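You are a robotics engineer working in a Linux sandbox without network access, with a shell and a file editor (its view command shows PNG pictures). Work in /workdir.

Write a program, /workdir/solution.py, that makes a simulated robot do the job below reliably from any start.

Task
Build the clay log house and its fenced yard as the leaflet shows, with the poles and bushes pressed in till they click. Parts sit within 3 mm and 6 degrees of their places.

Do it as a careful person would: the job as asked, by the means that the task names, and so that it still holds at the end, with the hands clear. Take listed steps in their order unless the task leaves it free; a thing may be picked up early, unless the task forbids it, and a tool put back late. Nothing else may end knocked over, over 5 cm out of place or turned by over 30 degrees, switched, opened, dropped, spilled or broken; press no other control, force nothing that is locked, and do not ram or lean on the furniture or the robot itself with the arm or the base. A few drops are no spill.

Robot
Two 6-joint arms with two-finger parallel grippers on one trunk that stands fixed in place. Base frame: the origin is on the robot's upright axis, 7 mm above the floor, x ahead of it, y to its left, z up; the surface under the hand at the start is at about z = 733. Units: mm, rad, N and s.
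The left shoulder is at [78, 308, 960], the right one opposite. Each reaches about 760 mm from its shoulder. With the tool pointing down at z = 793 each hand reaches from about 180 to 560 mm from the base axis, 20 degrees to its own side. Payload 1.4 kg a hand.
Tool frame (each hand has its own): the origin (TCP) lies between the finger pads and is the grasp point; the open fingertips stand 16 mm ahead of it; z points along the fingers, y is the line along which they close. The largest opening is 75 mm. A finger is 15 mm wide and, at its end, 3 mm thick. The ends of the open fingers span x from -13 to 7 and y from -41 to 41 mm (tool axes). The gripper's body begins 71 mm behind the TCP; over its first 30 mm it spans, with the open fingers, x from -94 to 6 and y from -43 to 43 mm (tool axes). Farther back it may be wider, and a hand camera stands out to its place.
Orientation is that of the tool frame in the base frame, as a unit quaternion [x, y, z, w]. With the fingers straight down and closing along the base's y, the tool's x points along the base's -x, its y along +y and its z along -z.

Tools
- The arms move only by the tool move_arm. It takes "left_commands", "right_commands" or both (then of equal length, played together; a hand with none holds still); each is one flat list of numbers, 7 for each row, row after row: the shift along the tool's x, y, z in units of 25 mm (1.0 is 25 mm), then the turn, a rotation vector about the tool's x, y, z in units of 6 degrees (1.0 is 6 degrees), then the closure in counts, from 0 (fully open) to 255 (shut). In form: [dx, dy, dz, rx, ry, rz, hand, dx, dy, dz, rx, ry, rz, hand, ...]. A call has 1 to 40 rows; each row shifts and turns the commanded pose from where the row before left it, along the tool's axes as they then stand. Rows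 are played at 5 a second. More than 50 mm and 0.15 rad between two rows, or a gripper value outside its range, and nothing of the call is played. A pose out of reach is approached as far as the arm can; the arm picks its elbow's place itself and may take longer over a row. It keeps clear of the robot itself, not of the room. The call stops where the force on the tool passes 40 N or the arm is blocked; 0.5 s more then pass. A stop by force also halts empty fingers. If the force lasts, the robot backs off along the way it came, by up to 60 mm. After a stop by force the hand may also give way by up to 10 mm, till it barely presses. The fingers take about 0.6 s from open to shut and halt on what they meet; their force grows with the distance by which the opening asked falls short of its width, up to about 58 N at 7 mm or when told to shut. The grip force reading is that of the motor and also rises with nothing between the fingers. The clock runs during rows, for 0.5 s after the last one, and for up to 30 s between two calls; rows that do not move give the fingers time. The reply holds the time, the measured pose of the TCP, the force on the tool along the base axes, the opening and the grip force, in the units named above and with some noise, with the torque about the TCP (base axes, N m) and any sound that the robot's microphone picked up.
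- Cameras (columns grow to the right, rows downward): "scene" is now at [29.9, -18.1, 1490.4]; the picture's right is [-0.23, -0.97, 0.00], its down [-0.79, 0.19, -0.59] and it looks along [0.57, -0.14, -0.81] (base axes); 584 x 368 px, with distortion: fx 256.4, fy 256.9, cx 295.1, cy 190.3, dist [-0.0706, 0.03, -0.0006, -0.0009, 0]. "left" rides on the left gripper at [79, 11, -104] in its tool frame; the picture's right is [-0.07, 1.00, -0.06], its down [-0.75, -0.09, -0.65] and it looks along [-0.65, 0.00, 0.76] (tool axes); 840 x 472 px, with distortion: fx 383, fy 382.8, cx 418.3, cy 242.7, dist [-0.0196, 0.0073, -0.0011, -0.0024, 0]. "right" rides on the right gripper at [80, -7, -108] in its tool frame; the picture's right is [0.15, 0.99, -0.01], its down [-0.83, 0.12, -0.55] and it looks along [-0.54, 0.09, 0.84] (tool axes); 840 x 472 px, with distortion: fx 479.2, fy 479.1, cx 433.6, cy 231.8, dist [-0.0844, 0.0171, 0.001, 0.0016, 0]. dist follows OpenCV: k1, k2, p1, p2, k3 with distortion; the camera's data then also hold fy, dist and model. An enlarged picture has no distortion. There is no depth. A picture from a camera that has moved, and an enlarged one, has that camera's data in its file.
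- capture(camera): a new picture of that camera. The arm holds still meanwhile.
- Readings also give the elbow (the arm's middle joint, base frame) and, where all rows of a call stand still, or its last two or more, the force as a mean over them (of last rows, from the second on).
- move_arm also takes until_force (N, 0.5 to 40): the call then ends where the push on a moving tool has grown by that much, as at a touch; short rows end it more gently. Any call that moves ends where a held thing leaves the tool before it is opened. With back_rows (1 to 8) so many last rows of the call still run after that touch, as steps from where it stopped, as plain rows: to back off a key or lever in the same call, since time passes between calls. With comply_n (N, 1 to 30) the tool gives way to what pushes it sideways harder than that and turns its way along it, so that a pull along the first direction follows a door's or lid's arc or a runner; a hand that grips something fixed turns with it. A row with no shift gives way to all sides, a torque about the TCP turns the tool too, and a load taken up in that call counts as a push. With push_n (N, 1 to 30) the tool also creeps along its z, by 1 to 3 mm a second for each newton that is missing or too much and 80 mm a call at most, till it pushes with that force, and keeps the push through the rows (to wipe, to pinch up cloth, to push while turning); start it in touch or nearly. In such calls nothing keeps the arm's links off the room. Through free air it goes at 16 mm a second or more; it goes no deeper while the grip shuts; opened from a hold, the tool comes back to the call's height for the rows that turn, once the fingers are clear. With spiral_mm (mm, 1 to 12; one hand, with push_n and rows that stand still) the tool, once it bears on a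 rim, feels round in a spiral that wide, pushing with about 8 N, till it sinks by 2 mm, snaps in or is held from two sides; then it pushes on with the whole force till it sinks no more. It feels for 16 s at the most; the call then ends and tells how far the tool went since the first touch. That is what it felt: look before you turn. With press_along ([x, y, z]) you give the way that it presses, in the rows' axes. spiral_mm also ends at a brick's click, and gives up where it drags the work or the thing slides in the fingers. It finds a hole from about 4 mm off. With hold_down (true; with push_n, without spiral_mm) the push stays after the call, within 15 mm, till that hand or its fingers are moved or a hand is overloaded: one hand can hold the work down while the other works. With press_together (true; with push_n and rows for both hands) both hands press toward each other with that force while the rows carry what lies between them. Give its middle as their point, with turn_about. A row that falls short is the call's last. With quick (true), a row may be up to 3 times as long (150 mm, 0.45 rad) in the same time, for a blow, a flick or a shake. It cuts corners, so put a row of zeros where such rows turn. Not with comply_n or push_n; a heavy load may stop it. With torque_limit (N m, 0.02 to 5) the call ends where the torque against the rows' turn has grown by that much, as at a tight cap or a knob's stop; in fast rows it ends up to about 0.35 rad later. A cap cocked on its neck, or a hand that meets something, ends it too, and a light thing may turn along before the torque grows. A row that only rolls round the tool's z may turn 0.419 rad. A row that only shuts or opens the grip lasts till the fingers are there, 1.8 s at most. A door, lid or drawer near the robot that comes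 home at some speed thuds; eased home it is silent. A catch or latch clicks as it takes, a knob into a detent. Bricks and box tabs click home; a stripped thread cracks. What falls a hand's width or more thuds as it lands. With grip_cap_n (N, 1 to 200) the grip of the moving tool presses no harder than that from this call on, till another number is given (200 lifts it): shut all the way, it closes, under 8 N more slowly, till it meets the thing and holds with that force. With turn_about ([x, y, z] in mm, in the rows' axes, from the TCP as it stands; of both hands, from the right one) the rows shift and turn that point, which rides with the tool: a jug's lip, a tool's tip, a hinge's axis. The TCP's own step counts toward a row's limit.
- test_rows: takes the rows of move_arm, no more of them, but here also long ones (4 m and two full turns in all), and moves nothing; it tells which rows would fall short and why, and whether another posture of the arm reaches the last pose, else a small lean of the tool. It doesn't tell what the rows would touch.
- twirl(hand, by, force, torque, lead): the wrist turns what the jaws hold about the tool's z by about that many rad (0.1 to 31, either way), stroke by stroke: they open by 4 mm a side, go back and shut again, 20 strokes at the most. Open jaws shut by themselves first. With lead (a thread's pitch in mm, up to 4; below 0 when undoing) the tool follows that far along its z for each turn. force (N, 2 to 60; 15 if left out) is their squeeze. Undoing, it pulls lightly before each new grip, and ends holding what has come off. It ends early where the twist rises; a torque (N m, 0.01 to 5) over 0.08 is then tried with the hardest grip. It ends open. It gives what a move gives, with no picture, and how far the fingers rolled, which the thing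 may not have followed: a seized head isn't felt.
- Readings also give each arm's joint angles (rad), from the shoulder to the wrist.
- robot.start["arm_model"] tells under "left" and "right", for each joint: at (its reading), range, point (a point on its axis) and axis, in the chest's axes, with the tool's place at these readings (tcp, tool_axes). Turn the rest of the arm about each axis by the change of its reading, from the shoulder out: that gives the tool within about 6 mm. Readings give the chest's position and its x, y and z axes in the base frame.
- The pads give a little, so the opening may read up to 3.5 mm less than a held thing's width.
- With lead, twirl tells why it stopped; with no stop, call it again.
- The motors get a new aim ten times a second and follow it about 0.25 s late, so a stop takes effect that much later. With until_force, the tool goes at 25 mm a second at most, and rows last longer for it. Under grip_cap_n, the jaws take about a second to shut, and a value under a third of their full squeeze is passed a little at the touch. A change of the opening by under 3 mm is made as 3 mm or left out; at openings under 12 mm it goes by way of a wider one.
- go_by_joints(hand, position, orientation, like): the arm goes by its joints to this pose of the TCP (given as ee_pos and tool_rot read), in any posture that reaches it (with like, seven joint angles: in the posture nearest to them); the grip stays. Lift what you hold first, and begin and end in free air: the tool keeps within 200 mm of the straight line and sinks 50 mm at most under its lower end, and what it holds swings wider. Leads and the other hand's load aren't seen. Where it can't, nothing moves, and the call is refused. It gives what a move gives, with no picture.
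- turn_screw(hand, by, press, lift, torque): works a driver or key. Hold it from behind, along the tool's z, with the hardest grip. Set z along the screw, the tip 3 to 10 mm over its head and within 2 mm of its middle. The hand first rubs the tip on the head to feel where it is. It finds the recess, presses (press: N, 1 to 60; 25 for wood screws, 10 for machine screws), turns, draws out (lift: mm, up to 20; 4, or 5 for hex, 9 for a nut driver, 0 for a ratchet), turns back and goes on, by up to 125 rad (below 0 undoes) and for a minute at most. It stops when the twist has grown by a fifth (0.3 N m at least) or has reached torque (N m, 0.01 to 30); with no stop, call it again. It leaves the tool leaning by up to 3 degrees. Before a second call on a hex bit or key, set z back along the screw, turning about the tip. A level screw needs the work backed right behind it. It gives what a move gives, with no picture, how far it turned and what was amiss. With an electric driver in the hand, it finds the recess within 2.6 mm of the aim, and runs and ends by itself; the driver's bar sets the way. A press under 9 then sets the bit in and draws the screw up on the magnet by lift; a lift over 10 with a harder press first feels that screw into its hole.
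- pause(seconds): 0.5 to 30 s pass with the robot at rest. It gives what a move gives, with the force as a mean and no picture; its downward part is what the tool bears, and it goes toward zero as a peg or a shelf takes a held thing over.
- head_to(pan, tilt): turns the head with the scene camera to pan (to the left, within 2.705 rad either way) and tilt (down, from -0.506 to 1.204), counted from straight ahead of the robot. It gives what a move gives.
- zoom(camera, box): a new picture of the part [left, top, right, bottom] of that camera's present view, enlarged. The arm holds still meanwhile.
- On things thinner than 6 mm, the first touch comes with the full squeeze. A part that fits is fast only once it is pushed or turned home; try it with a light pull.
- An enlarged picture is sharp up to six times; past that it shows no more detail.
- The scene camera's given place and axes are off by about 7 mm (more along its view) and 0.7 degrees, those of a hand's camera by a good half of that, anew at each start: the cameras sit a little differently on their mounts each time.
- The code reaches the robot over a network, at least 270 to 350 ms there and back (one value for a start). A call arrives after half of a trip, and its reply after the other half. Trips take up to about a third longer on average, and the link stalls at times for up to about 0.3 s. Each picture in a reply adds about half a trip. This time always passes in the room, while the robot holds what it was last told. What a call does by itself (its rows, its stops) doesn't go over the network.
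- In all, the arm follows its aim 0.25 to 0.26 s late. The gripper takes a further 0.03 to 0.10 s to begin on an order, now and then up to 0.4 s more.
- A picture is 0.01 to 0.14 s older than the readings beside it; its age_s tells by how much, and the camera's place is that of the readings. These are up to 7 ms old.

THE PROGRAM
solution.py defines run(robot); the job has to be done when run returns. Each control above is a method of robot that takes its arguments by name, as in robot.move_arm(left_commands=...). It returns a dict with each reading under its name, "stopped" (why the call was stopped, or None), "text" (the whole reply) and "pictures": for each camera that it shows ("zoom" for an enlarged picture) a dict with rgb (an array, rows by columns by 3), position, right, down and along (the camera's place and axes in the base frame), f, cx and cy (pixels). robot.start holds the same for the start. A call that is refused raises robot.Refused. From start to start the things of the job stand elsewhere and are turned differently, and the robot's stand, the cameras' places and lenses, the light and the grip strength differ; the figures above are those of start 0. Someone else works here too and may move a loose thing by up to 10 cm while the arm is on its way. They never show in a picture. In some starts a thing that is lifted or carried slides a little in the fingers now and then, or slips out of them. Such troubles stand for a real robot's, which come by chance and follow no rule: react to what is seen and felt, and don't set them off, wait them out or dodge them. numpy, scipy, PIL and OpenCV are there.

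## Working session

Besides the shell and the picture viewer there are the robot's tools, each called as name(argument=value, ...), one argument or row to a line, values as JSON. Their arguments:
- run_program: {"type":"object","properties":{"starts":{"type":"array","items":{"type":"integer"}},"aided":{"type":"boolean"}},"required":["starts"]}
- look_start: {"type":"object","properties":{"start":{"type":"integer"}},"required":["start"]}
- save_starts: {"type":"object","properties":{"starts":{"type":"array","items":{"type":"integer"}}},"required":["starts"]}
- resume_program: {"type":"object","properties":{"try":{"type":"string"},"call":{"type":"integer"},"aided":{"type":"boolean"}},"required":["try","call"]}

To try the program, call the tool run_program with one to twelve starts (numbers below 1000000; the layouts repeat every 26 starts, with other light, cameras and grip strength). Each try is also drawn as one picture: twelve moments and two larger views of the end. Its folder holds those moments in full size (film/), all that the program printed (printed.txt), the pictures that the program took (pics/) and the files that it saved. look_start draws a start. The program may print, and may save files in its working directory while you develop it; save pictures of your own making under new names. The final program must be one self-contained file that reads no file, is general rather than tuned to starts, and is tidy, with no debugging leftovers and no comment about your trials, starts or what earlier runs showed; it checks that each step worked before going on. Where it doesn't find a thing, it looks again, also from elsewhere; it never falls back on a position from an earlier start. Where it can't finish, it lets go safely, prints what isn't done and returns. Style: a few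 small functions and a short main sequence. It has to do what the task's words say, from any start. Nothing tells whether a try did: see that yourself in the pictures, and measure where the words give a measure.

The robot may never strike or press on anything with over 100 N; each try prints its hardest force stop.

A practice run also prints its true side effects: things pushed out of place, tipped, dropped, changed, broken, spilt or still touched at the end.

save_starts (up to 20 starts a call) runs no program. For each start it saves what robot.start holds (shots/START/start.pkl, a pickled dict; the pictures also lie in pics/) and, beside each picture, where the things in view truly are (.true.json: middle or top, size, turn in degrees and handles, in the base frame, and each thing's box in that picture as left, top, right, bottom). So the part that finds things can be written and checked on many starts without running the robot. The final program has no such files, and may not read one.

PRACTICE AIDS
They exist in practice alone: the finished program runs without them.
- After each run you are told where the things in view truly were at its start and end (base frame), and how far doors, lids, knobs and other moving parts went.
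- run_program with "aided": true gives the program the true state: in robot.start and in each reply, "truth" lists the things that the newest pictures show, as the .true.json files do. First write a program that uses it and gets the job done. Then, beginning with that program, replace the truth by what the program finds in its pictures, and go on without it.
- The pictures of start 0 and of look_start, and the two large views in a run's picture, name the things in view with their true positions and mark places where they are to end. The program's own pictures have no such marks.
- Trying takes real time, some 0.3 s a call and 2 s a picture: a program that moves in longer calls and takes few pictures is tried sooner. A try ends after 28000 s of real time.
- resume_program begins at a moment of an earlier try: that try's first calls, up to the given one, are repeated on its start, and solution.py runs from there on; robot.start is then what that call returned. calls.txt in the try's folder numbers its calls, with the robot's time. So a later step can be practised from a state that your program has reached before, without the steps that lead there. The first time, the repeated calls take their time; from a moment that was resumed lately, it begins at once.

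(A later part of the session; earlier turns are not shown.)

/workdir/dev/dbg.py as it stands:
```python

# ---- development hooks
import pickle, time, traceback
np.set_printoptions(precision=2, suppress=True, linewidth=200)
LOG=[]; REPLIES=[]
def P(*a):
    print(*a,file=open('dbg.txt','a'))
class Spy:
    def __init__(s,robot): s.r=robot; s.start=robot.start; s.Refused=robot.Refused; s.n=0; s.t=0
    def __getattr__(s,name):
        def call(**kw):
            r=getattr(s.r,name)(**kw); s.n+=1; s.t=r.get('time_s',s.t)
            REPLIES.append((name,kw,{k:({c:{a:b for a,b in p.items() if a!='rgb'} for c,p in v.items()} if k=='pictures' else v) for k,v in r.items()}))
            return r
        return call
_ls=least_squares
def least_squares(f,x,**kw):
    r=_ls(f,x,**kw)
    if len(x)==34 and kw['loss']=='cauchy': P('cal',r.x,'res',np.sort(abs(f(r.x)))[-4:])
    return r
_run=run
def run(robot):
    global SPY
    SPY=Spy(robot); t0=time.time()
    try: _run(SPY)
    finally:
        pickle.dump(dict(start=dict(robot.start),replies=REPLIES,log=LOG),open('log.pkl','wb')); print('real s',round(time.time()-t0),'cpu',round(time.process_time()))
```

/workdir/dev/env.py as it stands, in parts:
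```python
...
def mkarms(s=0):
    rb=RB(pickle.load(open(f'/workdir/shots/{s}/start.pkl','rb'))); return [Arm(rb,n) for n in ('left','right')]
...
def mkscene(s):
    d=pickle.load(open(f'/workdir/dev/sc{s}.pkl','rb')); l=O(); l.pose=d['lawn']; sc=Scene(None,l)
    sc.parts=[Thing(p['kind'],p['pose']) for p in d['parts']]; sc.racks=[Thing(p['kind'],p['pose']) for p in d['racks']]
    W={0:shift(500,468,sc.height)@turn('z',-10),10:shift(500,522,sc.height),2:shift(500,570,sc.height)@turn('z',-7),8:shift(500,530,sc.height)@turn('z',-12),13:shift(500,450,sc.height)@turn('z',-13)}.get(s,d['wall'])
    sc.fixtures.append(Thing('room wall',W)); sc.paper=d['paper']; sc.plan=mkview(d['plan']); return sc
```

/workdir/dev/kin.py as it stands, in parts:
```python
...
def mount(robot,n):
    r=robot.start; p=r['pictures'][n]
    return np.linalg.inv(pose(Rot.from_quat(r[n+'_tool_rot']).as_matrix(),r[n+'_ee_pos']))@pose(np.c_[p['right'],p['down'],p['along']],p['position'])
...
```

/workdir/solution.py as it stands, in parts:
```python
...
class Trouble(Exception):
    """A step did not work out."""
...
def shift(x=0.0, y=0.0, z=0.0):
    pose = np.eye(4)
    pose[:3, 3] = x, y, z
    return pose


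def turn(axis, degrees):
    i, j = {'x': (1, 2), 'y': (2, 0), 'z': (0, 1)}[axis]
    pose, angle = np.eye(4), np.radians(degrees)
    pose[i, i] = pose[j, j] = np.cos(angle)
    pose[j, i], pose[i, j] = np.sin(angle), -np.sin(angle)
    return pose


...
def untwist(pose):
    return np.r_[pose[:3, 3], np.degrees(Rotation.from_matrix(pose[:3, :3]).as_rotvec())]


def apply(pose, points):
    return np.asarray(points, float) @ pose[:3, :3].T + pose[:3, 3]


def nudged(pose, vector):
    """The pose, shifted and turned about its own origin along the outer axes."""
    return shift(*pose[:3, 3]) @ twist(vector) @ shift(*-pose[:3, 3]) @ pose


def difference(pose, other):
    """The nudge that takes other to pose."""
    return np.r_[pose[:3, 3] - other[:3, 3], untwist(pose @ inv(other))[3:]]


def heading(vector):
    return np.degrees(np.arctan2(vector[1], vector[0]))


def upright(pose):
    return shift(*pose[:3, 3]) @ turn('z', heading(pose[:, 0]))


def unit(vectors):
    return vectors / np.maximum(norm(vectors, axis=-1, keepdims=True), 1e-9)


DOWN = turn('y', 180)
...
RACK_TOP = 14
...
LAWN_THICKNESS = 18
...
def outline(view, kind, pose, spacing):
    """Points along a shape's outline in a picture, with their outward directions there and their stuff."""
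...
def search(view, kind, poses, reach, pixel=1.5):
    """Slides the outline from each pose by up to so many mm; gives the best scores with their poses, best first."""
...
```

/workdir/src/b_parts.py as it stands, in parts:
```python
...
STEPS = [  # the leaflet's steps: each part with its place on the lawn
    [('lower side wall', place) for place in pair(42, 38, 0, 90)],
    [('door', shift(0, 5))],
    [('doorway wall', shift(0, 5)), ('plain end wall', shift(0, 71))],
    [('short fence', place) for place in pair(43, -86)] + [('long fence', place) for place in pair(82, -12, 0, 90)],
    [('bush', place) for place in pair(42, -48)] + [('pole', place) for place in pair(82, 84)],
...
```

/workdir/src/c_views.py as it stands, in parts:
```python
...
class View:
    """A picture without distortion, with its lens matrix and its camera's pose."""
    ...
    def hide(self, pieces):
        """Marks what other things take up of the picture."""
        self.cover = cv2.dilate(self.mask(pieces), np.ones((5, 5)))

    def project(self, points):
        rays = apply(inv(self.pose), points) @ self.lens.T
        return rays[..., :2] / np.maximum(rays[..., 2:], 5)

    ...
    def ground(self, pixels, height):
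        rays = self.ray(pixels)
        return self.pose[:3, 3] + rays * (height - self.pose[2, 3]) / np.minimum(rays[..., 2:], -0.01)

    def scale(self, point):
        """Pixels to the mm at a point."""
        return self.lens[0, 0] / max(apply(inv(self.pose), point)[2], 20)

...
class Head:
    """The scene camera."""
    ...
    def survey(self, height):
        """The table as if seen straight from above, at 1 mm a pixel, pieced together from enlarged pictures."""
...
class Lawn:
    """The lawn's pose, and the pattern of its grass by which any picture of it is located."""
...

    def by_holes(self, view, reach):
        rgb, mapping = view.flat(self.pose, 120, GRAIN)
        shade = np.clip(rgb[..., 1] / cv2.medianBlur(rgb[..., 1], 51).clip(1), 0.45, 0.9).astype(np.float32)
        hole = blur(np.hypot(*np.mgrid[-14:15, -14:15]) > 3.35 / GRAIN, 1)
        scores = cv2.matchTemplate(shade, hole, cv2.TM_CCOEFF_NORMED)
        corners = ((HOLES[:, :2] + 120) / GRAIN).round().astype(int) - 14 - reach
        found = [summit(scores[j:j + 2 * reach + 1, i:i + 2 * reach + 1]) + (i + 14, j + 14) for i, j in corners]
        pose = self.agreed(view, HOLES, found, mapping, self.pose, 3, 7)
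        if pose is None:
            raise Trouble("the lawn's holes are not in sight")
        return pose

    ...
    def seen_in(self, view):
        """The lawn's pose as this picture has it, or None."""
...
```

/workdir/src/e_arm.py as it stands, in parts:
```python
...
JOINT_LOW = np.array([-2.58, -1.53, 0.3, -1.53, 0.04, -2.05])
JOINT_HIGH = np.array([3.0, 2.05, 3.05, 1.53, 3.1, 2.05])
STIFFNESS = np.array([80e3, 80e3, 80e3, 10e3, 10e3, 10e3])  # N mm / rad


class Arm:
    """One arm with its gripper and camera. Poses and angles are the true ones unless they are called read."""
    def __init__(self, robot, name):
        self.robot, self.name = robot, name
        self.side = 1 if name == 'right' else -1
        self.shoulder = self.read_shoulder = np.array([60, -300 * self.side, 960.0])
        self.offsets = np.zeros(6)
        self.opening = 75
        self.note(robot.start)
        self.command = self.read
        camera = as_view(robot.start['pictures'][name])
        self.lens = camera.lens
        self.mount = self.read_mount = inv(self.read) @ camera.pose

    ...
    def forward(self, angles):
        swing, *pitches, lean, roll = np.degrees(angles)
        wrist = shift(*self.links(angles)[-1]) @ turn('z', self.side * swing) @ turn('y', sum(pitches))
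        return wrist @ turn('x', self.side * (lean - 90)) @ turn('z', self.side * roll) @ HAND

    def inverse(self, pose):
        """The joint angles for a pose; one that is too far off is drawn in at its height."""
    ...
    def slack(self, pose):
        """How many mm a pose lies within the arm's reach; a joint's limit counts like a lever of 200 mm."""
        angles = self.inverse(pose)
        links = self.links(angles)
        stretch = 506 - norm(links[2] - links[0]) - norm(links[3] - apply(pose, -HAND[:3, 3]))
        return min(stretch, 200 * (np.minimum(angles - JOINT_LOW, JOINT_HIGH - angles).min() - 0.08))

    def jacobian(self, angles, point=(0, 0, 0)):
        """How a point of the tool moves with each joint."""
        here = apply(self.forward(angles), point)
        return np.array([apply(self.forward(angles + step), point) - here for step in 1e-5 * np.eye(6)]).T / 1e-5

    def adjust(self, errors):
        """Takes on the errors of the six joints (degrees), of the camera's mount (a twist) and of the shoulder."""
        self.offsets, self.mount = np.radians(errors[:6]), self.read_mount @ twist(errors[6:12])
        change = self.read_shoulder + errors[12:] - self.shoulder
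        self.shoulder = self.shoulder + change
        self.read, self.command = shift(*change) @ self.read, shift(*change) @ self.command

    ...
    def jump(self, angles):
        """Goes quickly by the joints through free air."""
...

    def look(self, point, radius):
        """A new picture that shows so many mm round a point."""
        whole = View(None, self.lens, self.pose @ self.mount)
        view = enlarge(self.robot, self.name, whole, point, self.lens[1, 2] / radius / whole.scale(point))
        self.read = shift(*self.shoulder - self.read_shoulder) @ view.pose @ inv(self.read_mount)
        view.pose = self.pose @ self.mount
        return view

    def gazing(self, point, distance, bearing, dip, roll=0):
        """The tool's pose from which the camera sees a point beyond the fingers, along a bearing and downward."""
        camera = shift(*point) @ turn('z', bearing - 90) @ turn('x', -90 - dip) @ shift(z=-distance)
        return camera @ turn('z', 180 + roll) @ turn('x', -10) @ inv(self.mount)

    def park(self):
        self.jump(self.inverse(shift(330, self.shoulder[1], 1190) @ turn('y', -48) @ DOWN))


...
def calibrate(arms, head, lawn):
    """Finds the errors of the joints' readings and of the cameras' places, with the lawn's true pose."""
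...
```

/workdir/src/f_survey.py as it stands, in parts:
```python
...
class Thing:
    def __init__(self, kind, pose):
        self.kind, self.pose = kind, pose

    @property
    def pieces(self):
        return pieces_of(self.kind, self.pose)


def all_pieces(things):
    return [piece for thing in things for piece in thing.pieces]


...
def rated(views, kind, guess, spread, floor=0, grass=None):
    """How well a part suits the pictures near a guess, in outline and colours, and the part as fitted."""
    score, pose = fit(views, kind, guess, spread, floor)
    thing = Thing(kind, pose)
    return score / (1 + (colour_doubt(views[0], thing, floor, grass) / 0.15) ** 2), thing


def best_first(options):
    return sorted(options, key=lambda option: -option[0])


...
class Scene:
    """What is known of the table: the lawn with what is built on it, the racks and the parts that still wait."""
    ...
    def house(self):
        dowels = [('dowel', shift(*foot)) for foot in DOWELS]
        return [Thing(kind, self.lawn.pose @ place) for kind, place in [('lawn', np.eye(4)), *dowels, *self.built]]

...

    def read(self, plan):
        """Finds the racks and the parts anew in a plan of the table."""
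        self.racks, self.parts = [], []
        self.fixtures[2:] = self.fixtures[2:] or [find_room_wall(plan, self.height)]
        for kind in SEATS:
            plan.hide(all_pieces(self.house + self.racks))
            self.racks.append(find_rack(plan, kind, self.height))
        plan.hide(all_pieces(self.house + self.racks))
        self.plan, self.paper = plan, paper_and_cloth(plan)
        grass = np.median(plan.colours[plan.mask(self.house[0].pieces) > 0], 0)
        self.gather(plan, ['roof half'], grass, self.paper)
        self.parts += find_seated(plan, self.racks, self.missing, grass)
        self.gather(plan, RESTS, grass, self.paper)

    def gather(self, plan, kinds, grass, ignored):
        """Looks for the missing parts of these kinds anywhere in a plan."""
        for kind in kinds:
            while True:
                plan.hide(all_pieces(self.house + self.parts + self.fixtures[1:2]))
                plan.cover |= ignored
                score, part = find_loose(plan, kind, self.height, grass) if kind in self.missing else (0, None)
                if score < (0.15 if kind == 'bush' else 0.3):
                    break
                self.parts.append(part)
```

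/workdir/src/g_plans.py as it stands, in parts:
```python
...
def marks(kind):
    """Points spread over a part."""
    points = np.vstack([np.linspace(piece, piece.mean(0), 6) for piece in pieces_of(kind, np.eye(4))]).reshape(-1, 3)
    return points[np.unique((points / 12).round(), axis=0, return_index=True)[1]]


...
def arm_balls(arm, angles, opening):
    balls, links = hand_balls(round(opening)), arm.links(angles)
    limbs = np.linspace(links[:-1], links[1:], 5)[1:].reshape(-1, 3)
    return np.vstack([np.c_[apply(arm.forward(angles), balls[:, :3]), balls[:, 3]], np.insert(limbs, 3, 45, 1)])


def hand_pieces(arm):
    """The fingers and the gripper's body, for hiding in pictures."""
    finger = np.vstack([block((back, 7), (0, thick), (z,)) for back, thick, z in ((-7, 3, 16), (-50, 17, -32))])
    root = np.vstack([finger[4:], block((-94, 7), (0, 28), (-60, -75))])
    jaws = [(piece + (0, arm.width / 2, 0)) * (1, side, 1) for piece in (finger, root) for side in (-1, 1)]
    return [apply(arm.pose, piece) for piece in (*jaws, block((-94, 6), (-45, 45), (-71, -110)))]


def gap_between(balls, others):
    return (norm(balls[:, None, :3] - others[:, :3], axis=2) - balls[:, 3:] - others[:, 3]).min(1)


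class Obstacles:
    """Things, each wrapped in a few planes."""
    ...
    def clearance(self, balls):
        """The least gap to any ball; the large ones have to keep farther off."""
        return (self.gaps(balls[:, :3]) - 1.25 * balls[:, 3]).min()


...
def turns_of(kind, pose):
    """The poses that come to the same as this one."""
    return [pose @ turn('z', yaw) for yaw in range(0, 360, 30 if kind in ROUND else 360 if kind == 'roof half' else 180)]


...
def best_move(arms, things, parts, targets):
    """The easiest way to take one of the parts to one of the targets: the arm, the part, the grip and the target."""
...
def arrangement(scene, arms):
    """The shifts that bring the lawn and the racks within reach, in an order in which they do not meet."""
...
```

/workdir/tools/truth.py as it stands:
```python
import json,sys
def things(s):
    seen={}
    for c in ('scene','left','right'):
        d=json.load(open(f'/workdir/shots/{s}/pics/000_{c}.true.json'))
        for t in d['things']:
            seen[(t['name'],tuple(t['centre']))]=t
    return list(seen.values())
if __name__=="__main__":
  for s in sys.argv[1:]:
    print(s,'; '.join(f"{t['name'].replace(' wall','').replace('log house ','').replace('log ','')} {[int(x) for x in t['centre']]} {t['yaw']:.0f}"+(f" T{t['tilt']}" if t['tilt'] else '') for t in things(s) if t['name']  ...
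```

View /workdir/v/a.png

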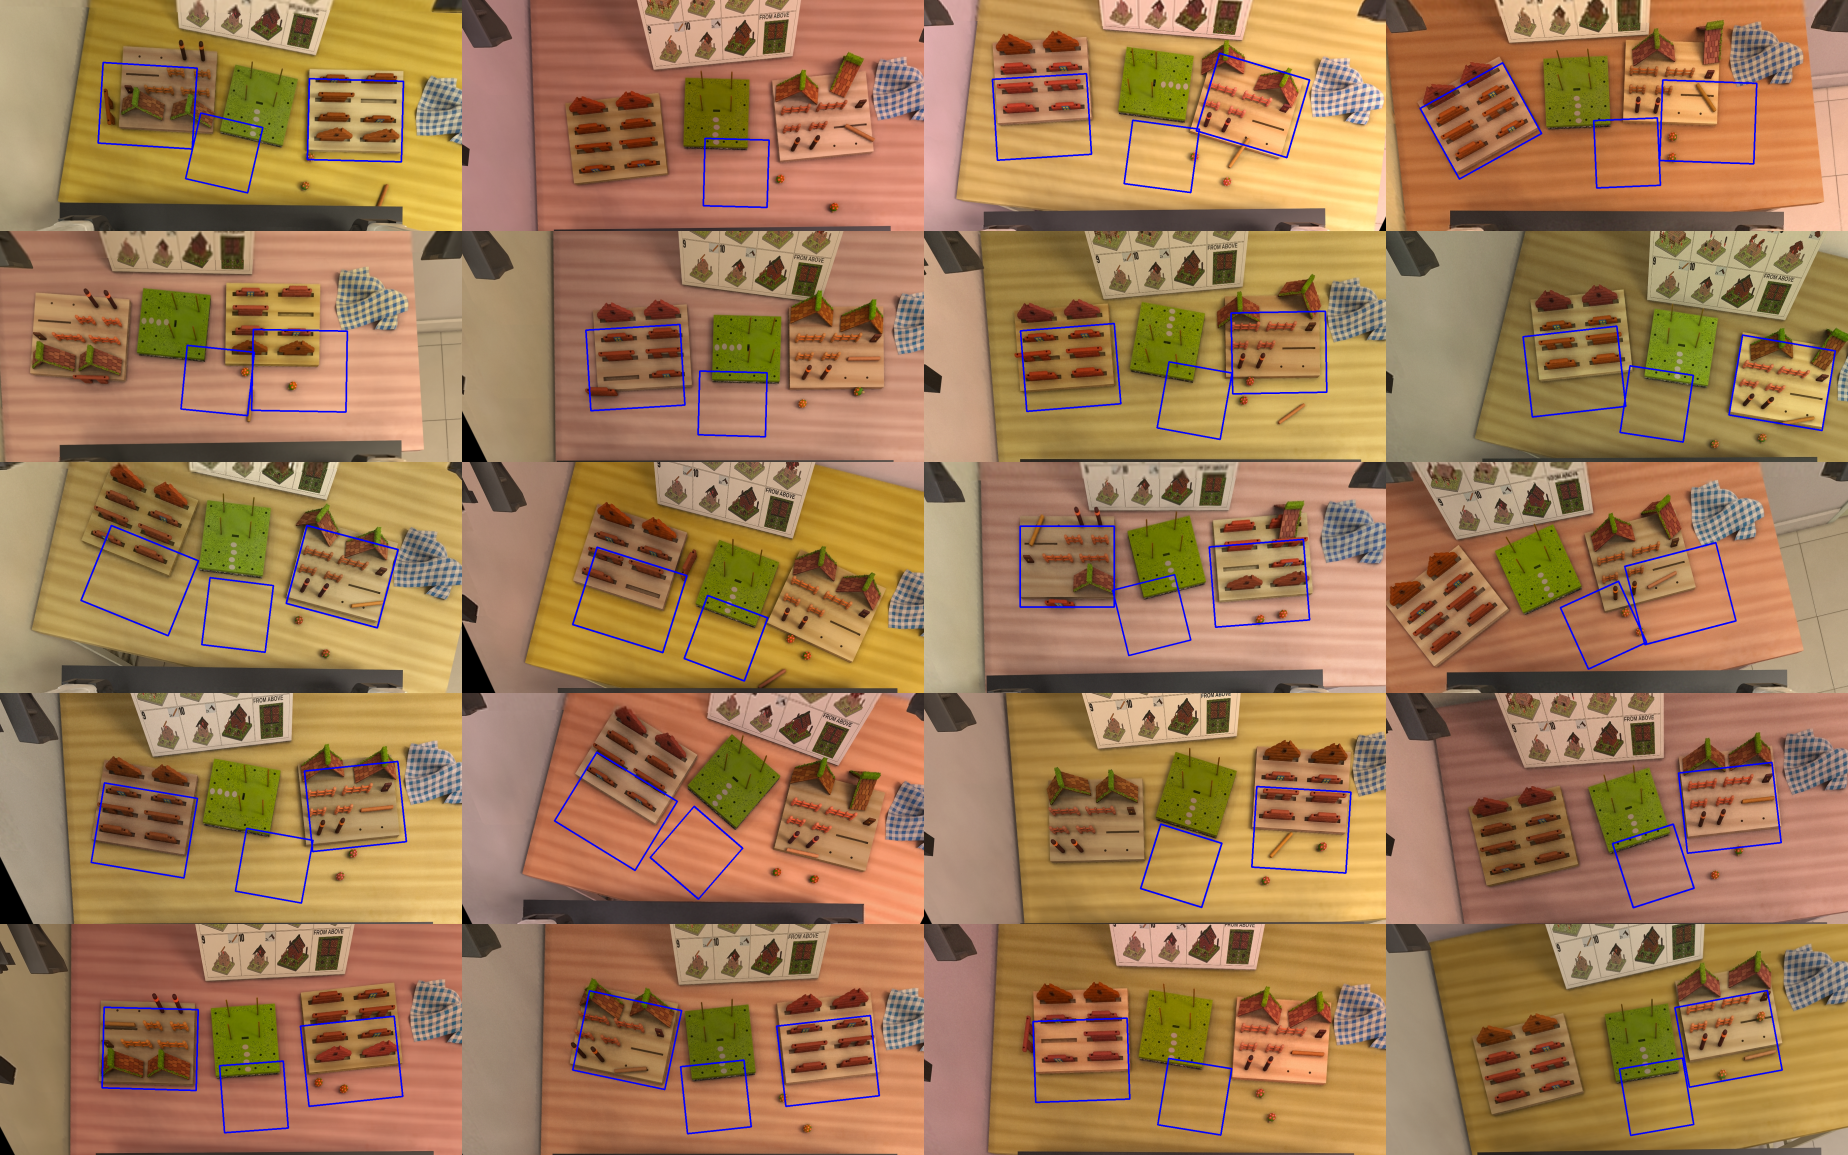

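```bash
cd /workdir && python3 - <<'E'
s=open('/workdir/src/e_arm.py').read()
a=s.index("    def jacobian("); b=s.index("    def adjust(")
s=s[:a]+'''    def jacobian(self, angles, held=np.eye(4)):
        """How a pose that rides with the tool is nudged by each joint."""
        here = self.forward(angles) @ held
        return np.array([difference(self.forward(angles + step) @ held, here) for step in 1e-5 * np.eye(6)]).T / 1e-5

'''+s[b:]
s=s.replace("""# N mm / rad
""","""# N mm / rad
LAG = np.array([0.005, 0.013, 0.006, 0.006, 0.010, 0.007])  # by which friction holds the joints back
PLAY = np.array([0.0015, 0.004, 0.002, 0.008, 0.008, 0.005])  # within which it is of no use to correct them
""")
s=s.replace("        self.opening = 75\n","        self.opening, self.load = 75, None\n")
s=s.replace("""    def look(self, point, radius):""","""    def leading(self, angles, play=PLAY):
        \"\"\"The command that takes the joints to these angles against their friction.\"\"\"
        way = np.sign(angles - self.angles)
        lead = way * np.clip((self.aim - self.angles) * way, LAG, 3 * LAG)
        return np.where(abs(angles - self.angles) > play, angles + lead, self.aim)

    def straining(self, angles, force):
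        \"\"\"What has to be added to the command for the soft joints to exert a force.\"\"\"
        return np.array(force) @ self.jacobian(angles, shift(z=12))[:3] / STIFFNESS

    def line(self, start, goal, step, force=(0, 0, 0)):
        \"\"\"Commands for a straight way, so many mm a row, at whose end the tool exerts a force.\"\"\"
        change = difference(goal, start)
        shares = np.linspace(0, 1, int(max(norm(change) / step, norm(force) / 5)) + 2)
        path = np.array([self.inverse(nudged(start, change * share)) for share in shares])
        lead = LAG * np.clip(np.diff(path, axis=0) * len(path) / 0.01, -1, 1)
        return list(path[1:] + lead + np.outer(shares[1:], self.straining(path[-1], force)))

    def slide(self, goal, step=15, force=(0, 0, 0)):
        self.play(self.line(self.pose, goal, step, force))

    def settle(self, goal, within):
        \"\"\"Corrects the tool's pose till it is within so many mm and degrees.\"\"\"
        for _ in range(3):
            if (abs(difference(goal, self.pose)) > within).any():
                self.play([self.leading(self.inverse(goal))])

    def set_jaws(self, opening):
        \"\"\"Takes the strain off the arm, then moves the fingers.\"\"\"
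        strain = abs(self.aim - self.angles).max()
        if strain > 0.03:
            self.play(list(np.linspace(self.aim, self.angles, int(strain / 0.06) + 2)[1:]))
        self.opening = min(opening, 75)
        self.play([self.aim])

    def haul(self, way, force):
        \"\"\"Drags or pushes something over the table, with the force that it turns out to need.\"\"\"
        start, way = self.pose, np.append(way, 0)
        force = force * unit(way)
        for share in [*np.linspace(0, 1, int(norm(way) / 25) + 2)[1:], 1]:
            goal = shift(*share * way) @ start
            angles = self.inverse(goal)
            self.play(list(np.linspace(self.aim, angles + self.straining(angles, force), 5)[1:]))
            force = np.clip(force + 0.12 * difference(goal, self.pose)[:3], -22, 22)

    def look(self, point, radius):""")
s=s.replace("""    def park(self):
        self.jump(self.inverse(shift(330, self.shoulder[1], 1190) @ turn('y', -48) @ DOWN))
""","""    @property
    def parked(self):
        return shift(330, self.shoulder[1], 1190) @ turn('y', -48) @ DOWN

    def park(self):
        self.jump(self.inverse(self.parked))
""")
open('/workdir/src/e_arm.py','w').write(s)
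E
cat > src/h_hands.py <<'E'

# ---------------------------------------------------------------- moving about and looking

class Lost(Trouble):
    """Something is not where it was thought to be."""


class Hand:
    """An arm at work in the scene."""

    def __init__(self, arm, other, scene):
        self.arm, self.other, self.scene = arm, other, scene

    def room(self, angles, obstacles):
        """How far the arm and its load would stay from things and from the other arm."""
        arm, balls = self.arm, arm_balls(self.arm, angles, self.arm.opening)
        others = arm_balls(self.other, self.other.angles, 75)
        apart = gap_between(balls[balls[:, 3] > 8], others[others[:, 3] > 8]).min()
        if arm.load:
            balls = np.vstack([balls, np.insert(apply(arm.forward(angles) @ arm.load.pose, marks(arm.load.kind)), 3, 0, 1)])
        return min(obstacles.clearance(balls), apart - 20)

    def travel(self, goal):
        """Goes to a pose by the lowest route that is clear."""
        arm, obstacles, routes = self.arm, Obstacles(self.scene.things), []
        if norm(difference(goal, arm.pose)) < 12:
            return
        for level in self.scene.height + np.array([0, 120, 170, 230, 300, 380]):
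            raised = [shift(z=level - pose[2, 3]) @ pose for pose in (arm.pose, goal) if pose[2, 3] < level - 15]
            stops = np.clip([arm.inverse(pose) for pose in (arm.pose, *raised, goal)], JOINT_LOW + 0.06, JOINT_HIGH - 0.06)
            path = np.linspace(stops[:-1], stops[1:], 14, axis=1).reshape(-1, 6)
            rooms = np.array([self.room(angles, obstacles) for angles in path])
            ends = [rooms[k] - 3 + 60 * norm(path - path[k], axis=1) for k in (0, -1)]
            routes.append((np.inf if (rooms > np.min(ends, 0).clip(max=25)).all() else rooms.min(), stops[1:]))
            if routes[-1][0] == np.inf:
                break
        room, stops = best_first(routes)[0]
        if room < min(0, rooms[0] - 3):
            raise Trouble(f'the {arm.name} arm finds no clear way')
        for angles in stops:
            arm.jump(angles)

    def viewpoint(self, thing, earlier, distances, dips):
        """A pose from which the camera sees a thing well, and from another side than these earlier cameras."""
        arm, points = self.arm, apply(thing.pose, marks(thing.kind))
        middle, obstacles = points.mean(0), Obstacles(self.scene.things)
        screens = Obstacles([other for other in self.scene.things if other is not thing])
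        others, options = arm_balls(self.other, self.other.angles, self.other.width), []
        for distance, bearing, dip in product(distances, range(-180, 180, 15), dips):
            pose = arm.gazing(middle, distance, bearing, dip)
            if arm.slack(pose) > 0 and self.room(arm.inverse(pose), obstacles) > 25:
                eye = apply(pose, arm.mount[:3, 3])
                sights = (points[:, None] + unit(eye - middle) * np.arange(12, distance, 14)[:, None]).reshape(-1, 3)
                gaps = np.minimum(screens.gaps(sights), gap_between(np.insert(sights, 3, 3, 1), others[others[:, 3] > 4]))
                alike = [abs(np.cos(np.radians(heading(middle - camera[:3, 3]) - bearing))) for camera in earlier]
                options.append((6 * (gaps.reshape(len(points), -1) > 0).all(1).mean() - 3 * max(alike, default=0) ** 2
                                - 0.3 * norm(arm.inverse(pose) - arm.angles) - distance / 200 - dip / 60, pose))
        if not options:
            raise Trouble(f'the {arm.name} camera cannot get a look at the {thing.kind}')
        return best_first(options)[0][1]

    def picture(self, thing, points):
        """A picture of these points, in which whatever stands before the thing is marked."""
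        arm = self.arm
        whole = View(None, arm.lens, arm.pose @ arm.mount)
        pixels = whole.project(points).clip(0, 2 * arm.lens[:2, 2])
        middle = whole.pose[:3, 3] + 200 * whole.ray((pixels.min(0) + pixels.max(0)) / 2)
        view = arm.look(middle, (np.ptp(pixels, axis=0) / (3.5, 2)).max() / whole.scale(middle))
        sight = (thing.pose - view.pose)[:2, 3]
        before = [other for other in self.scene.house[1:] + self.scene.parts
                  if (other.pose - thing.pose)[:2, 3] @ unit(sight) < -8]
        view.hide(all_pieces(before + self.scene.fixtures[1:2]) + hand_pieces(arm) + hand_pieces(self.other))
        return view

    def close_up(self, part):
        return self.picture(part, (apply(part.pose, marks(part.kind))[:, None] + 25 * FACETS).reshape(-1, 3))

    def lawn_view(self, thing):
        """A picture of a thing over the lawn, with the camera located by the lawn; None if that fails."""
        lawn = self.scene.lawn
        view = self.picture(thing, np.vstack([*thing.pieces, *self.scene.house[0].pieces]))
        seen = lawn.seen_in(view)
        if seen is None:
            return None
        if norm(difference(seen, lawn.pose)) > 8:
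            lawn.move_to(seen)
            raise Lost('the lawn has moved')
        view.pose = lawn.pose @ inv(seen) @ view.pose
        return view

    # ------------------------------------------------------------ taking

    def examine(self, part, grip):
        """Finds a part's exact pose from two sides, and stays above it."""
        above = shift(z=50) @ part.pose @ grip.pose
        self.travel(self.viewpoint(part, [above @ self.arm.mount], (220, 280), (45, 60, 75)))
        views = [self.close_up(part)]
        self.travel(above)
        views.append(self.close_up(part))
        score, found = located(views, part, self.scene.support(part.pose[:3, 3]))
        DBG('examine', views, found, score, difference(found.pose, part.pose))
        if score < 0.2:
            raise Lost(f'the {part.kind} is not where it was')
        part.pose = found.pose

    def grasp(self, thing, grip):
        arm, tool = self.arm, thing.pose @ grip.pose
        self.travel(shift(z=50) @ tool)
        arm.opening = grip.opening
        arm.slide(shift(z=28) @ tool, 8)
        arm.settle(shift(z=28) @ tool, (2, 2, 6, 2, 2, 2))
        arm.slide(tool, 10)
        arm.settle(tool, 1.5)
        DBG('at', difference(arm.pose, tool))
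        arm.set_jaws(0)
        DBG('gripped', difference(arm.pose, tool), arm.width)
        if not -3 < arm.width - grip.width < 3:
            raise Lost(f'the fingers miss the {thing.kind}')

    def take(self, part, grip):
        self.grasp(part, grip)
        self.arm.load = Thing(part.kind, inv(self.arm.pose) @ part.pose)
        self.scene.parts.remove(part)
        self.arm.slide(shift(z=55) @ self.arm.pose, 10)

    def let_go(self):
        arm = self.arm
        arm.set_jaws(arm.width + 14)
        arm.load = None
        arm.slide(shift(z=50) @ arm.pose, 10)
        arm.set_jaws(75)


def located(views, part, floor):
    """A part's pose from close pictures, with its score."""
    middle = marks(part.kind).mean(0)
    weight, pull = np.diag((0.001, 0.001, 0.05)), np.zeros(3)
    turned = [nudged(part.pose, (0, 0, 0, 0, 0, yaw)) for yaw in ([0] if part.kind in ROUND else (-6, -3, 0, 3, 6))]
    for view in views:
        _, pose = search(view, part.kind, turned, 14, 1)[0]
        ray = unit(apply(pose, middle) - view.pose[:3, 3])
        across = np.eye(3) - np.outer(ray, ray)
        weight, pull = weight + across, pull + across @ (pose - part.pose)[:3, 3]
    pose[:3, 3] = part.pose[:3, 3] + np.linalg.solve(weight, pull)
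    return rated(views, part.kind, pose, (3, 3, 3, 4, 4, 4), floor + 1)


# ---------------------------------------------------------------- fitting parts

ENTRIES = {  # the height over its seat at which a part has to be in line, and the height in the part that meets there
    'lower side wall': (59, 0), 'window wall': (23, 0), 'plain end wall': (32, 27), 'doorway wall': (32, 27),
    'gable': (5, 18), 'door': (8, -8), 'short fence': (8, -8), 'long fence': (8, -8), 'pole': (7, -7), 'bush': (7, -7),
    'beam': (7, 0), 'roof half': (4, 25)}


def measure(hand, watcher):
    """Looks from two sides how the load lies in the fingers, beside the lawn."""
    arm, views = hand.arm, []
    part = Thing(arm.load.kind, arm.pose @ arm.load.pose)
    cameras = [arm.pose @ arm.mount]
    for looker in (hand, watcher, watcher, watcher):
        if looker is watcher:
            watcher.travel(watcher.viewpoint(part, cameras, (260, 320, 400), (25, 35, 50)))
            cameras.append(watcher.arm.pose @ watcher.arm.mount)
        views += filter(None, [looker.lawn_view(part)])
        if len(views) == 2:
            score, found = located(views[::-1], part, hand.scene.lawn.pose[2, 3])
            DBG('measure', views, found, score, untwist(inv(part.pose) @ found.pose))
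            if score < 0.15:
                raise Lost(f'the {part.kind} is not seen in the fingers')
            arm.load.pose = inv(arm.pose) @ found.pose
            return
    raise Lost('the lawn is not made out')


def plunge(arm, tip, goal, any_turn):
    """Brings the load's tip to a goal below it. The shoulder's lift and the wrist move in jerks, so only the other
    joints steer, till the lift's arc leads to the goal."""
    for _ in range(6):
        slopes, miss = arm.jacobian(arm.angles, tip), difference(goal, arm.pose @ tip)
        change = np.zeros(6)
        joints = [0, 1, 2] if any_turn else [0, 1, 2, 5]
        change[joints] = np.linalg.solve(slopes[np.ix_(joints, joints)], miss[joints])
        DBG(' steer', miss, change * 1000, (arm.aim - arm.angles) * 1000)
        play = np.array([0.0006, 1, 0.0008, 1, 1, 0.006])
        if (abs(change) < play).all():
            break
        arm.play([arm.leading(arm.angles + change, play)])
    lift = np.eye(6)[1] * (arm.angles + change + LAG + 0.012 - arm.aim)
    arm.play([arm.aim + lift * share for share in (0.4, 0.6, 0.8, 1)])
    DBG(' plunged', difference(goal, arm.pose @ tip), (arm.aim - arm.angles) * 1000)


def insert(hand, watcher, seat):
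    """Sets the load into its seat."""
    arm, kind = hand.arm, hand.arm.load.kind
    entry, level = ENTRIES[kind]
    hover = shift(z=(24 if kind == 'gable' else entry) + 14) @ seat @ inv(arm.load.pose)
    hand.travel(shift(z=30) @ hover)
    arm.slide(hover)
    for attempt in range(6):
        if attempt % 2 == 0:
            measure(hand, watcher)
        home = seat @ inv(arm.load.pose)
        arm.slide(shift(z=entry + 6) @ home, 6)
        arm.settle(shift(z=entry + 6) @ home, (3, 3, 3, 0.8, 0.8, 1))
        plunge(arm, arm.load.pose @ shift(z=level), shift(z=entry + level) @ seat, kind in ROUND)
        arm.slide(shift(z=-6) @ arm.pose, 3, (0, 0, -2))
        DBG(' probe', difference(arm.pose @ arm.load.pose, seat))
        if (arm.pose @ arm.load.pose - seat)[2, 3] < entry - 2.5:
            for force in ((10, 18, 26, 32) if kind in ROUND else (4, 9, 14)):
                arm.slide(home, 10, (0, 0, -force))
                DBG(' pushed', force, difference(arm.pose @ arm.load.pose, seat), arm.reply[arm.name + '_wrist_force'], SOUND(arm.reply))
                if (arm.pose @ arm.load.pose - seat)[2, 3] < 0.7 and kind not in ROUND or 'click' in arm.reply['text']:
                    return
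        arm.slide(shift(z=entry + 10) @ home, 8)
    raise Trouble(f'the {kind} does not go in')


def drag_lawn(hands, way):
    scene = hands[0].scene
    lawn, goal = scene.lawn, shift(*way) @ scene.lawn.pose
    for _ in range(7):
        miss = difference(goal, lawn.pose)
        if norm(miss[:2]) < 15:
            return
        options = []
        for dowel, hand in product(scene.house[1:5], hands):
            lever = np.cross(dowel.pose[:3, 3] - lawn.pose[:3, 3], unit(miss[:3]))[2]
            rate = np.degrees(np.sign(lever) * max(abs(lever) - 12, 1) / (75 ** 2 + lever ** 2))
            length = min(norm(miss[:2]), (miss[5] + 13 * np.sign(rate)) / rate)
            things = [thing for thing in scene.things if norm(thing.pose - dowel.pose) > 1]
            move = best_move([hand.arm], things, [dowel], [shift(*unit(miss[:3]) * length + (0, 0, 45)) @ dowel.pose])
            if move:
                options.append((length, hand, dowel, move[2]))
        if not options:
            raise Trouble('the lawn is out of reach')
        length, hand, dowel, grip = best_first(options)[0]
        hand.grasp(dowel, grip)
        start = hand.arm.pose
        hand.arm.haul(unit(miss[:2]) * length, 11)
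        lawn.pose = shift(*(hand.arm.pose - start)[:2, 3]) @ lawn.pose
        DBG('hauled', length, difference(hand.arm.pose, start), hand.arm.reply[hand.arm.name + '_wrist_force'])
        hand.let_go()
        seen = lawn.seen_in(hand.picture(dowel, scene.house[0].pieces[0]))
        DBG('lawn', difference(seen, lawn.pose))
        lawn.move_to(seen)
        hand.travel(hand.arm.parked)
E
python3 - <<'E'
s=open('/workdir/src/c_views.py').read()
s=s.replace("""    def by_holes(self""","""    def move_to(self, pose):
        self.pose = shift(z=(self.pose - pose)[2, 3]) @ upright(pose)

    def by_holes(self""")
open('/workdir/src/c_views.py','w').write(s)
s=open('/workdir/src/f_survey.py').read()
s=s.replace("""    def read(self, plan):""","""    def support(self, points):
        \"\"\"The height of the table or the board under each point.\"\"\"
        heights = [self.height + thickness * (abs(apply(inv(board.pose), points))[..., :2] < half).all(-1)
                   for board, thickness, half in [(self.lawn, LAWN_THICKNESS, (95, 100)),
                                                  *((rack, RACK_TOP, (140, 120)) for rack in self.racks)]]
        return np.max(heights, 0)

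    def read(self, plan):""")
s=s.replace("""                self.parts.append(part)
""","""                points = apply(part.pose, marks(part.kind))
                level = part.pose[2, 3] + (self.support(points) - points[:, 2]).max() - 7 * (kind == 'bush')
                part.pose[:3, 3] = plan.ground(plan.project(part.pose[:3, 3]), level)
                self.parts.append(part)
""")
open('/workdir/src/f_survey.py','w').write(s)
E
cat >> dev/dbg.py <<'E'
import os
NPIC=[0]
def SOUND(r): return [l for l in r['text'].split('\n') if 'sound' in l.lower() or 'click' in l or 'thud' in l]
def DBG(tag,*a):
    if a and isinstance(a[0],list) and a[0] and isinstance(a[0][0],View):
        views,thing=a[:2]; a=(thing.kind,)+a[2:]; NPIC[0]+=1; ims=[]
        for v in views:
            im=np.ascontiguousarray(v.rgb[...,::-1]); im[cv2.morphologyEx(v.cover,cv2.MORPH_GRADIENT,np.ones((2,2)))>0]=(255,0,255)
            for p in v.project(outline(v,thing.kind,thing.pose,3/v.scale(thing.pose[:3,3]))[0]).round().astype(int):
                if 0<=p[1]<im.shape[0] and 0<=p[0]<im.shape[1]: im[p[1],p[0]]=(255,255,0)
            ims.append(im)
        cv2.imwrite(f'o{NPIC[0]:03d}.jpg',np.hstack(ims),[cv2.IMWRITE_JPEG_QUALITY,93])
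        pickle.dump(([dict(rgb=v.rgb,lens=v.lens,pose=v.pose,cover=v.cover) for v in views],thing.__dict__),open(f'o{NPIC[0]:03d}.pkl','wb')); tag+=f' #{NPIC[0]}'
    P(f'[{SPY.n} {SPY.t:.0f}s]',tag,*[np.round(x,1) if isinstance(x,np.ndarray) else round(x,2) if isinstance(x,float) else x for x in a])
E
cat > dev/m3.py <<'E'
def run(robot):
    arms=[Arm(robot,n) for n in ('left','right')]
    for arm in arms: arm.park()
    head=Head(robot); lawn=Lawn(head)
    calibrate(arms,head,lawn); scene=Scene(head,lawn); scene.read(head.survey(scene.height))
    hands=[Hand(a,b,scene) for a,b in (arms,arms[::-1])]
    for board,way in arrangement(scene,arms):
        if board.kind=='lawn': drag_lawn(hands,way)
    for kind,place in chain(*STEPS):
        if kind=='bush': continue
        move=best_move(arms,scene.things,[p for p in scene.parts if p.kind==kind],turns_of(kind,lawn.pose@place))
        DBG('=====',kind,move and move[0].name)
        if not move: continue
        arm,part,grip,seat=move; hand,watcher=hands if arm is arms[0] else hands[::-1]
        try:
            watcher.travel(watcher.arm.parked)
            hand.examine(part,grip); hand.take(part,grip); insert(hand,watcher,seat); scene.built.append((kind,place))
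        except Trouble as e: DBG('TROUBLE',e)
        hand.let_go()
    for h in hands: h.travel(h.arm.parked)
    head.look(lawn.pose[:3,3],6)
E
cat src/*.py dev/m3.py dev/dbg.py > solution.py; python3 -m pyflakes solution.py 2>&1 | head
```

```text
python3.13: No module named pyflakes
```

run_program(
  starts=[1],
  aided=true,
)

```text
start 1: the program crashed; ended at 72 s after 62 calls; force stops 0; side effects: none; picture: runs/023_start1/film.png
truly, at the start (base frame, mm): log house lawn middle [525.0, 14.0, 784.0], turned -92.0 degrees; lower side wall middle [490.0, 249.0, 768.0], turned -84.0 degrees; lower side wall middle [477.0, 384.0, 768.0], turned -84.0 degrees; doorway wall middle [420.0, 370.0, 768.0], turned 95.0 degrees; plain end wall middle [433.0, 243.0, 768.0], turned 96.0 degrees; window wall middle [375.0, 237.0, 763.0], turned -84.0 degrees; window wall middle [361.0, 372.0, 763.0], turned 96.0 degrees; log gable middle [535.0, 390.0, 782.0], turned 96.0 degrees; log gable middle [548.0, 254.0, 782.0], turned 96.0 degrees; plank door middle [540.0, -409.0, 767.0], turned 95.0 degrees; ridge beam middle [460.0, -409.0, 763.0], turned -118.0 degrees; roof half middle [575.0, -225.0, 790.0], turned 86.0 degrees; roof half middle [635.0, -370.0, 783.0], turned 157.0 degrees; long fence middle [523.0, -217.0, 770.0], turned 95.0 degrees; long fence middle [532.0, -321.0, 770.0], turned 95.0 degrees; short fence middle [467.0, -204.0, 770.0], turned 95.0 degrees
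truly, at the end (base frame, mm): log house lawn middle [525.0, 14.0, 784.0], turned -92.0 degrees; lower side wall middle [490.0, 249.0, 768.0], turned -84.0 degrees; lower side wall middle [477.0, 384.0, 768.0], turned -84.0 degrees; doorway wall middle [420.0, 370.0, 768.0], turned 95.0 degrees; plain end wall middle [433.0, 243.0, 768.0], turned 96.0 degrees; window wall middle [375.0, 237.0, 763.0], turned -84.0 degrees; window wall middle [361.0, 372.0, 763.0], turned 96.0 degrees; log gable middle [535.0, 390.0, 782.0], turned 96.0 degrees; log gable middle [548.0, 254.0, 782.0], turned 96.0 degrees; plank door middle [540.0, -409.0, 767.0], turned 95.0 degrees; ridge beam middle [460.0, -409.0, 763.0], turned -118.0 degrees; roof half middle [575.0, -225.0, 790.0], turned 86.0 degrees; roof half middle [635.0, -370.0, 783.0], turned 157.0 degrees; long fence middle [523.0, -217.0, 770.0], turned 95.0 degrees; long fence middle [532.0, -321.0, 770.0], turned 95.0 degrees; short fence middle [467.0, -204.0, 770.0], turned 95.0 degrees
real s 86 cpu 26
Traceback (most recent call last):
  File "solution.py", line 1470, in run
    try: _run(SPY)
         ~~~~^^^^^
  File "solution.py", line 1429, in run
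    calibrate(arms,head,lawn); scene=Scene(head,lawn); scene.read(head.survey(scene.height))
                                                       ~~~~~~~~~~^^^^^^^^^^^^^^^^^^^^^^^^^^^
  File "solution.py", line 963, in read
    self.gather(plan, ['roof half'], grass, self.paper)
    ~~~~~~~~~~~^^^^^^^^^^^^^^^^^^^^^^^^^^^^^^^^^^^^^^^^
  File "solution.py", line 976, in gather
    points = apply(part.pose, marks(part.kind))
                              ~~~~~^^^^^^^^^^^
  File "solution.py", line 995, in marks
    points = np.vstack([np.linspace(piece, piece.mean(0), 6) for piece in pieces_of(kind, np.eye(4))]).reshape(-1, 3)
             ~~~~~~~~~^^^^^^^^^^^^^^^^^^^^^^^^^^^^^^^^^^^^^^^^^^^^^^^^^^^^^^^^^^^^^^^^^^^^^^^^^^^^^^^^
ValueError: all the input array dimensions except for the concatenation axis must match exactly, but along dimension 1, the array at index 0 has size 8 and the array at index 2 has size 12
```

```bash
cd /workdir && python3 - <<'E'
s=open('/workdir/src/g_plans.py').read()
s=s.replace("np.vstack([np.linspace(piece, piece.mean(0), 6) for","np.hstack([np.linspace(piece, piece.mean(0), 6) for")
open('/workdir/src/g_plans.py','w').write(s)
E
cat > dev/mock.py <<'E'
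exec(open('/workdir/dev/env.py').read())
VERB=[0]
def DBG(*a):
    if VERB[0] or a[0] in('TROUBLE',): print(*[x for x in a if not isinstance(x,list)])
def SOUND(r): return ''
def CKPT(*a): pass
NC=Counter()
def _jump(self,angles):
    NC['jump']+=1
    if ((angles<JOINT_LOW)|(angles>JOINT_HIGH)).any(): print('LIMIT',angles)
    self.read=self.command=self.forward(angles)
def _play(self,path,**o):
    NC['play']+=1; NC['rows']+=len(path); self.read=self.command=self.forward(path[-1]); self.width=max(self.opening,getattr(self,'want',0)); self.reply=dict(self.reply,text='click')
def _look(self,point,radius):
    NC['look']+=1; return View(np.zeros((475,840,3),np.uint8),self.lens,self.pose@self.mount)
Arm.jump=_jump; Arm.play=_play; Arm.look=_look; Arm.straining=lambda s,a,f:np.zeros(6); LAG=LAG*0+1e-6
_g=Hand.grasp
def g(self,thing,grip,*a): self.arm.want=grip.width; return _g(self,thing,grip,*a)
Hand.grasp=g
def located(views,part,*a): return 1,Thing(part.kind,part.pose)
def mock(s):
    sc=mkscene(s); arms=mkarms(s); l=Lawn.__new__(Lawn); l.pose=sc.lawn.pose; sc.lawn=l; l.seen_in=lambda v:l.pose
    for a in arms: a.park()
    return sc,arms
E
cat > dev/m3.py <<'E'
def work(arms,scene):
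    lawn=scene.lawn
    hands=[Hand(a,b,scene) for a,b in (arms,arms[::-1])]
    if not scene.built and lawn.pose[0,3]>440:
        CKPT(arms,scene)
        for board,way in arrangement(scene,arms):
            if board.kind=='lawn': drag_lawn(hands,way)
    for kind,place in chain(*STEPS):
        if kind=='bush' or any(k==kind and norm(p-place)<1 for k,p in scene.built): continue
        CKPT(arms,scene)
        move=best_move(arms,scene.things,[p for p in scene.parts if p.kind==kind],turns_of(kind,lawn.pose@place))
        DBG('=====',kind,move and move[0].name)
        if not move: continue
        arm,part,grip,seat=move; hand,watcher=hands if arm is arms[0] else hands[::-1]
        try:
            watcher.travel(watcher.arm.parked)
            hand.examine(part,grip); hand.take(part,grip); insert(hand,watcher,seat); scene.built.append((kind,place))
        except Trouble as e: DBG('TROUBLE',e)
        hand.let_go()
    for h in hands: h.travel(h.arm.parked)
def run(robot):
    if RESUME: arms,scene=RESTORE(robot)
    else:
        arms=[Arm(robot,n) for n in ('left','right')]
        for arm in arms: arm.park()
        head=Head(robot); lawn=Lawn(head)
        calibrate(arms,head,lawn); scene=Scene(head,lawn); scene.read(head.survey(scene.height))
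    work(arms,scene)
    scene.head.look(scene.lawn.pose[:3,3],6)
E
cat >> dev/dbg.py <<'E'
class _Pk(pickle.Pickler):
    def persistent_id(s,o):
        if isinstance(o,Spy): return 'robot'
        if isinstance(o,type) and globals().get(o.__name__) is o and o.__module__==Spy.__module__: return o.__name__
class _Un(pickle.Unpickler):
    def persistent_load(s,k): return SPY if k=='robot' else globals()[k]
def CKPT(*state):
    state[1].plan.__dict__.pop('colours',0)
    _Pk(open(f'ck{SPY.n}.pkl','wb')).dump(state); P('ckpt',SPY.n)
def RESTORE(robot):
    SPY.n=RESUME[1]; return _Un(open(f'/workdir/runs/{RESUME[0]}/ck{RESUME[1]}.pkl','rb')).load()
E
cat > mk.sh <<'E'
#!/bin/bash
# mk.sh [run call]
cd /workdir; cat src/*.py ${MAIN:-} dev/dbg.py > solution.py
if [ -n "$1" ]; then echo "RESUME=('$1',$2)" >> solution.py; else echo "RESUME=None" >> solution.py; fi
python3 -c "compile(open('solution.py').read(),'s','exec')"
E
chmod +x mk.sh; cat > dev/t10.py <<'E'
exec(open('/workdir/dev/mock.py').read()); exec(compile(open('/workdir/dev/m3.py').read(),'/workdir/dev/m3.py','exec'))
t=time.time(); sc,arms=mock(1); work(arms,sc); print(NC,time.time()-t,len(sc.built))
E
python3 dev/t10.py
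```

```text
TROUBLE the right arm finds no clear way
Counter({'rows': 651, 'play': 231, 'jump': 129, 'look': 68}) 5.717768430709839 16
```

```bash
cd /workdir && MAIN=dev/m3.py ./mk.sh
```

```text
(no output)
```

run_program(
  starts=[1],
  aided=true,
)

```text
start 1: the program ran to its end; ended at 1344 s after 1036 calls; force stops 0; side effects: none; picture: runs/024_start1/film.png
truly, at the start (base frame, mm): log house lawn middle [525.0, 14.0, 784.0], turned -92.0 degrees; lower side wall middle [490.0, 249.0, 768.0], turned -84.0 degrees; lower side wall middle [477.0, 384.0, 768.0], turned -84.0 degrees; doorway wall middle [420.0, 370.0, 768.0], turned 95.0 degrees; plain end wall middle [433.0, 243.0, 768.0], turned 96.0 degrees; window wall middle [375.0, 237.0, 763.0], turned -84.0 degrees; window wall middle [361.0, 372.0, 763.0], turned 96.0 degrees; log gable middle [535.0, 390.0, 782.0], turned 96.0 degrees; log gable middle [548.0, 254.0, 782.0], turned 96.0 degrees; plank door middle [540.0, -409.0, 767.0], turned 95.0 degrees; ridge beam middle [460.0, -409.0, 763.0], turned -118.0 degrees; roof half middle [575.0, -225.0, 790.0], turned 86.0 degrees; roof half middle [635.0, -370.0, 783.0], turned 157.0 degrees; long fence middle [523.0, -217.0, 770.0], turned 95.0 degrees; long fence middle [532.0, -321.0, 770.0], turned 95.0 degrees; short fence middle [467.0, -204.0, 770.0], turned 95.0 degrees
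truly, at the end (base frame, mm): log house lawn middle [358.0, -23.0, 784.0], turned -90.0 degrees; lower side wall middle [396.0, 33.0, 781.0], turned -169.0 degrees; lower side wall middle [396.0, -65.0, 781.0], turned -179.0 degrees; doorway wall middle [363.0, -24.0, 781.0], turned -90.0 degrees; plain end wall middle [430.0, -23.0, 781.0], turned -90.0 degrees; window wall middle [397.0, -65.0, 812.0], turned -1.0 degrees; window wall middle [396.0, -9.0, 797.0], turned 32.0 degrees; log gable middle [363.0, -23.0, 831.0], turned -90.0 degrees; log gable middle [442.0, -14.0, 807.0], turned 90.0 degrees; plank door middle [340.0, -19.0, 766.0], turned -82.0 degrees; ridge beam middle [459.0, -409.0, 763.0], turned -118.0 degrees; roof half middle [419.0, -24.0, 844.0], turned 96.0 degrees; roof half middle [635.0, -370.0, 783.0], turned 157.0 degrees; long fence middle [347.0, -105.0, 775.0], turned 1.0 degrees; long fence middle [346.0, 59.0, 775.0], turned -180.0 degrees; short fence middle [273.0, -66.0, 775.0], turned -90.0 degrees
real s 2144 cpu 85
```

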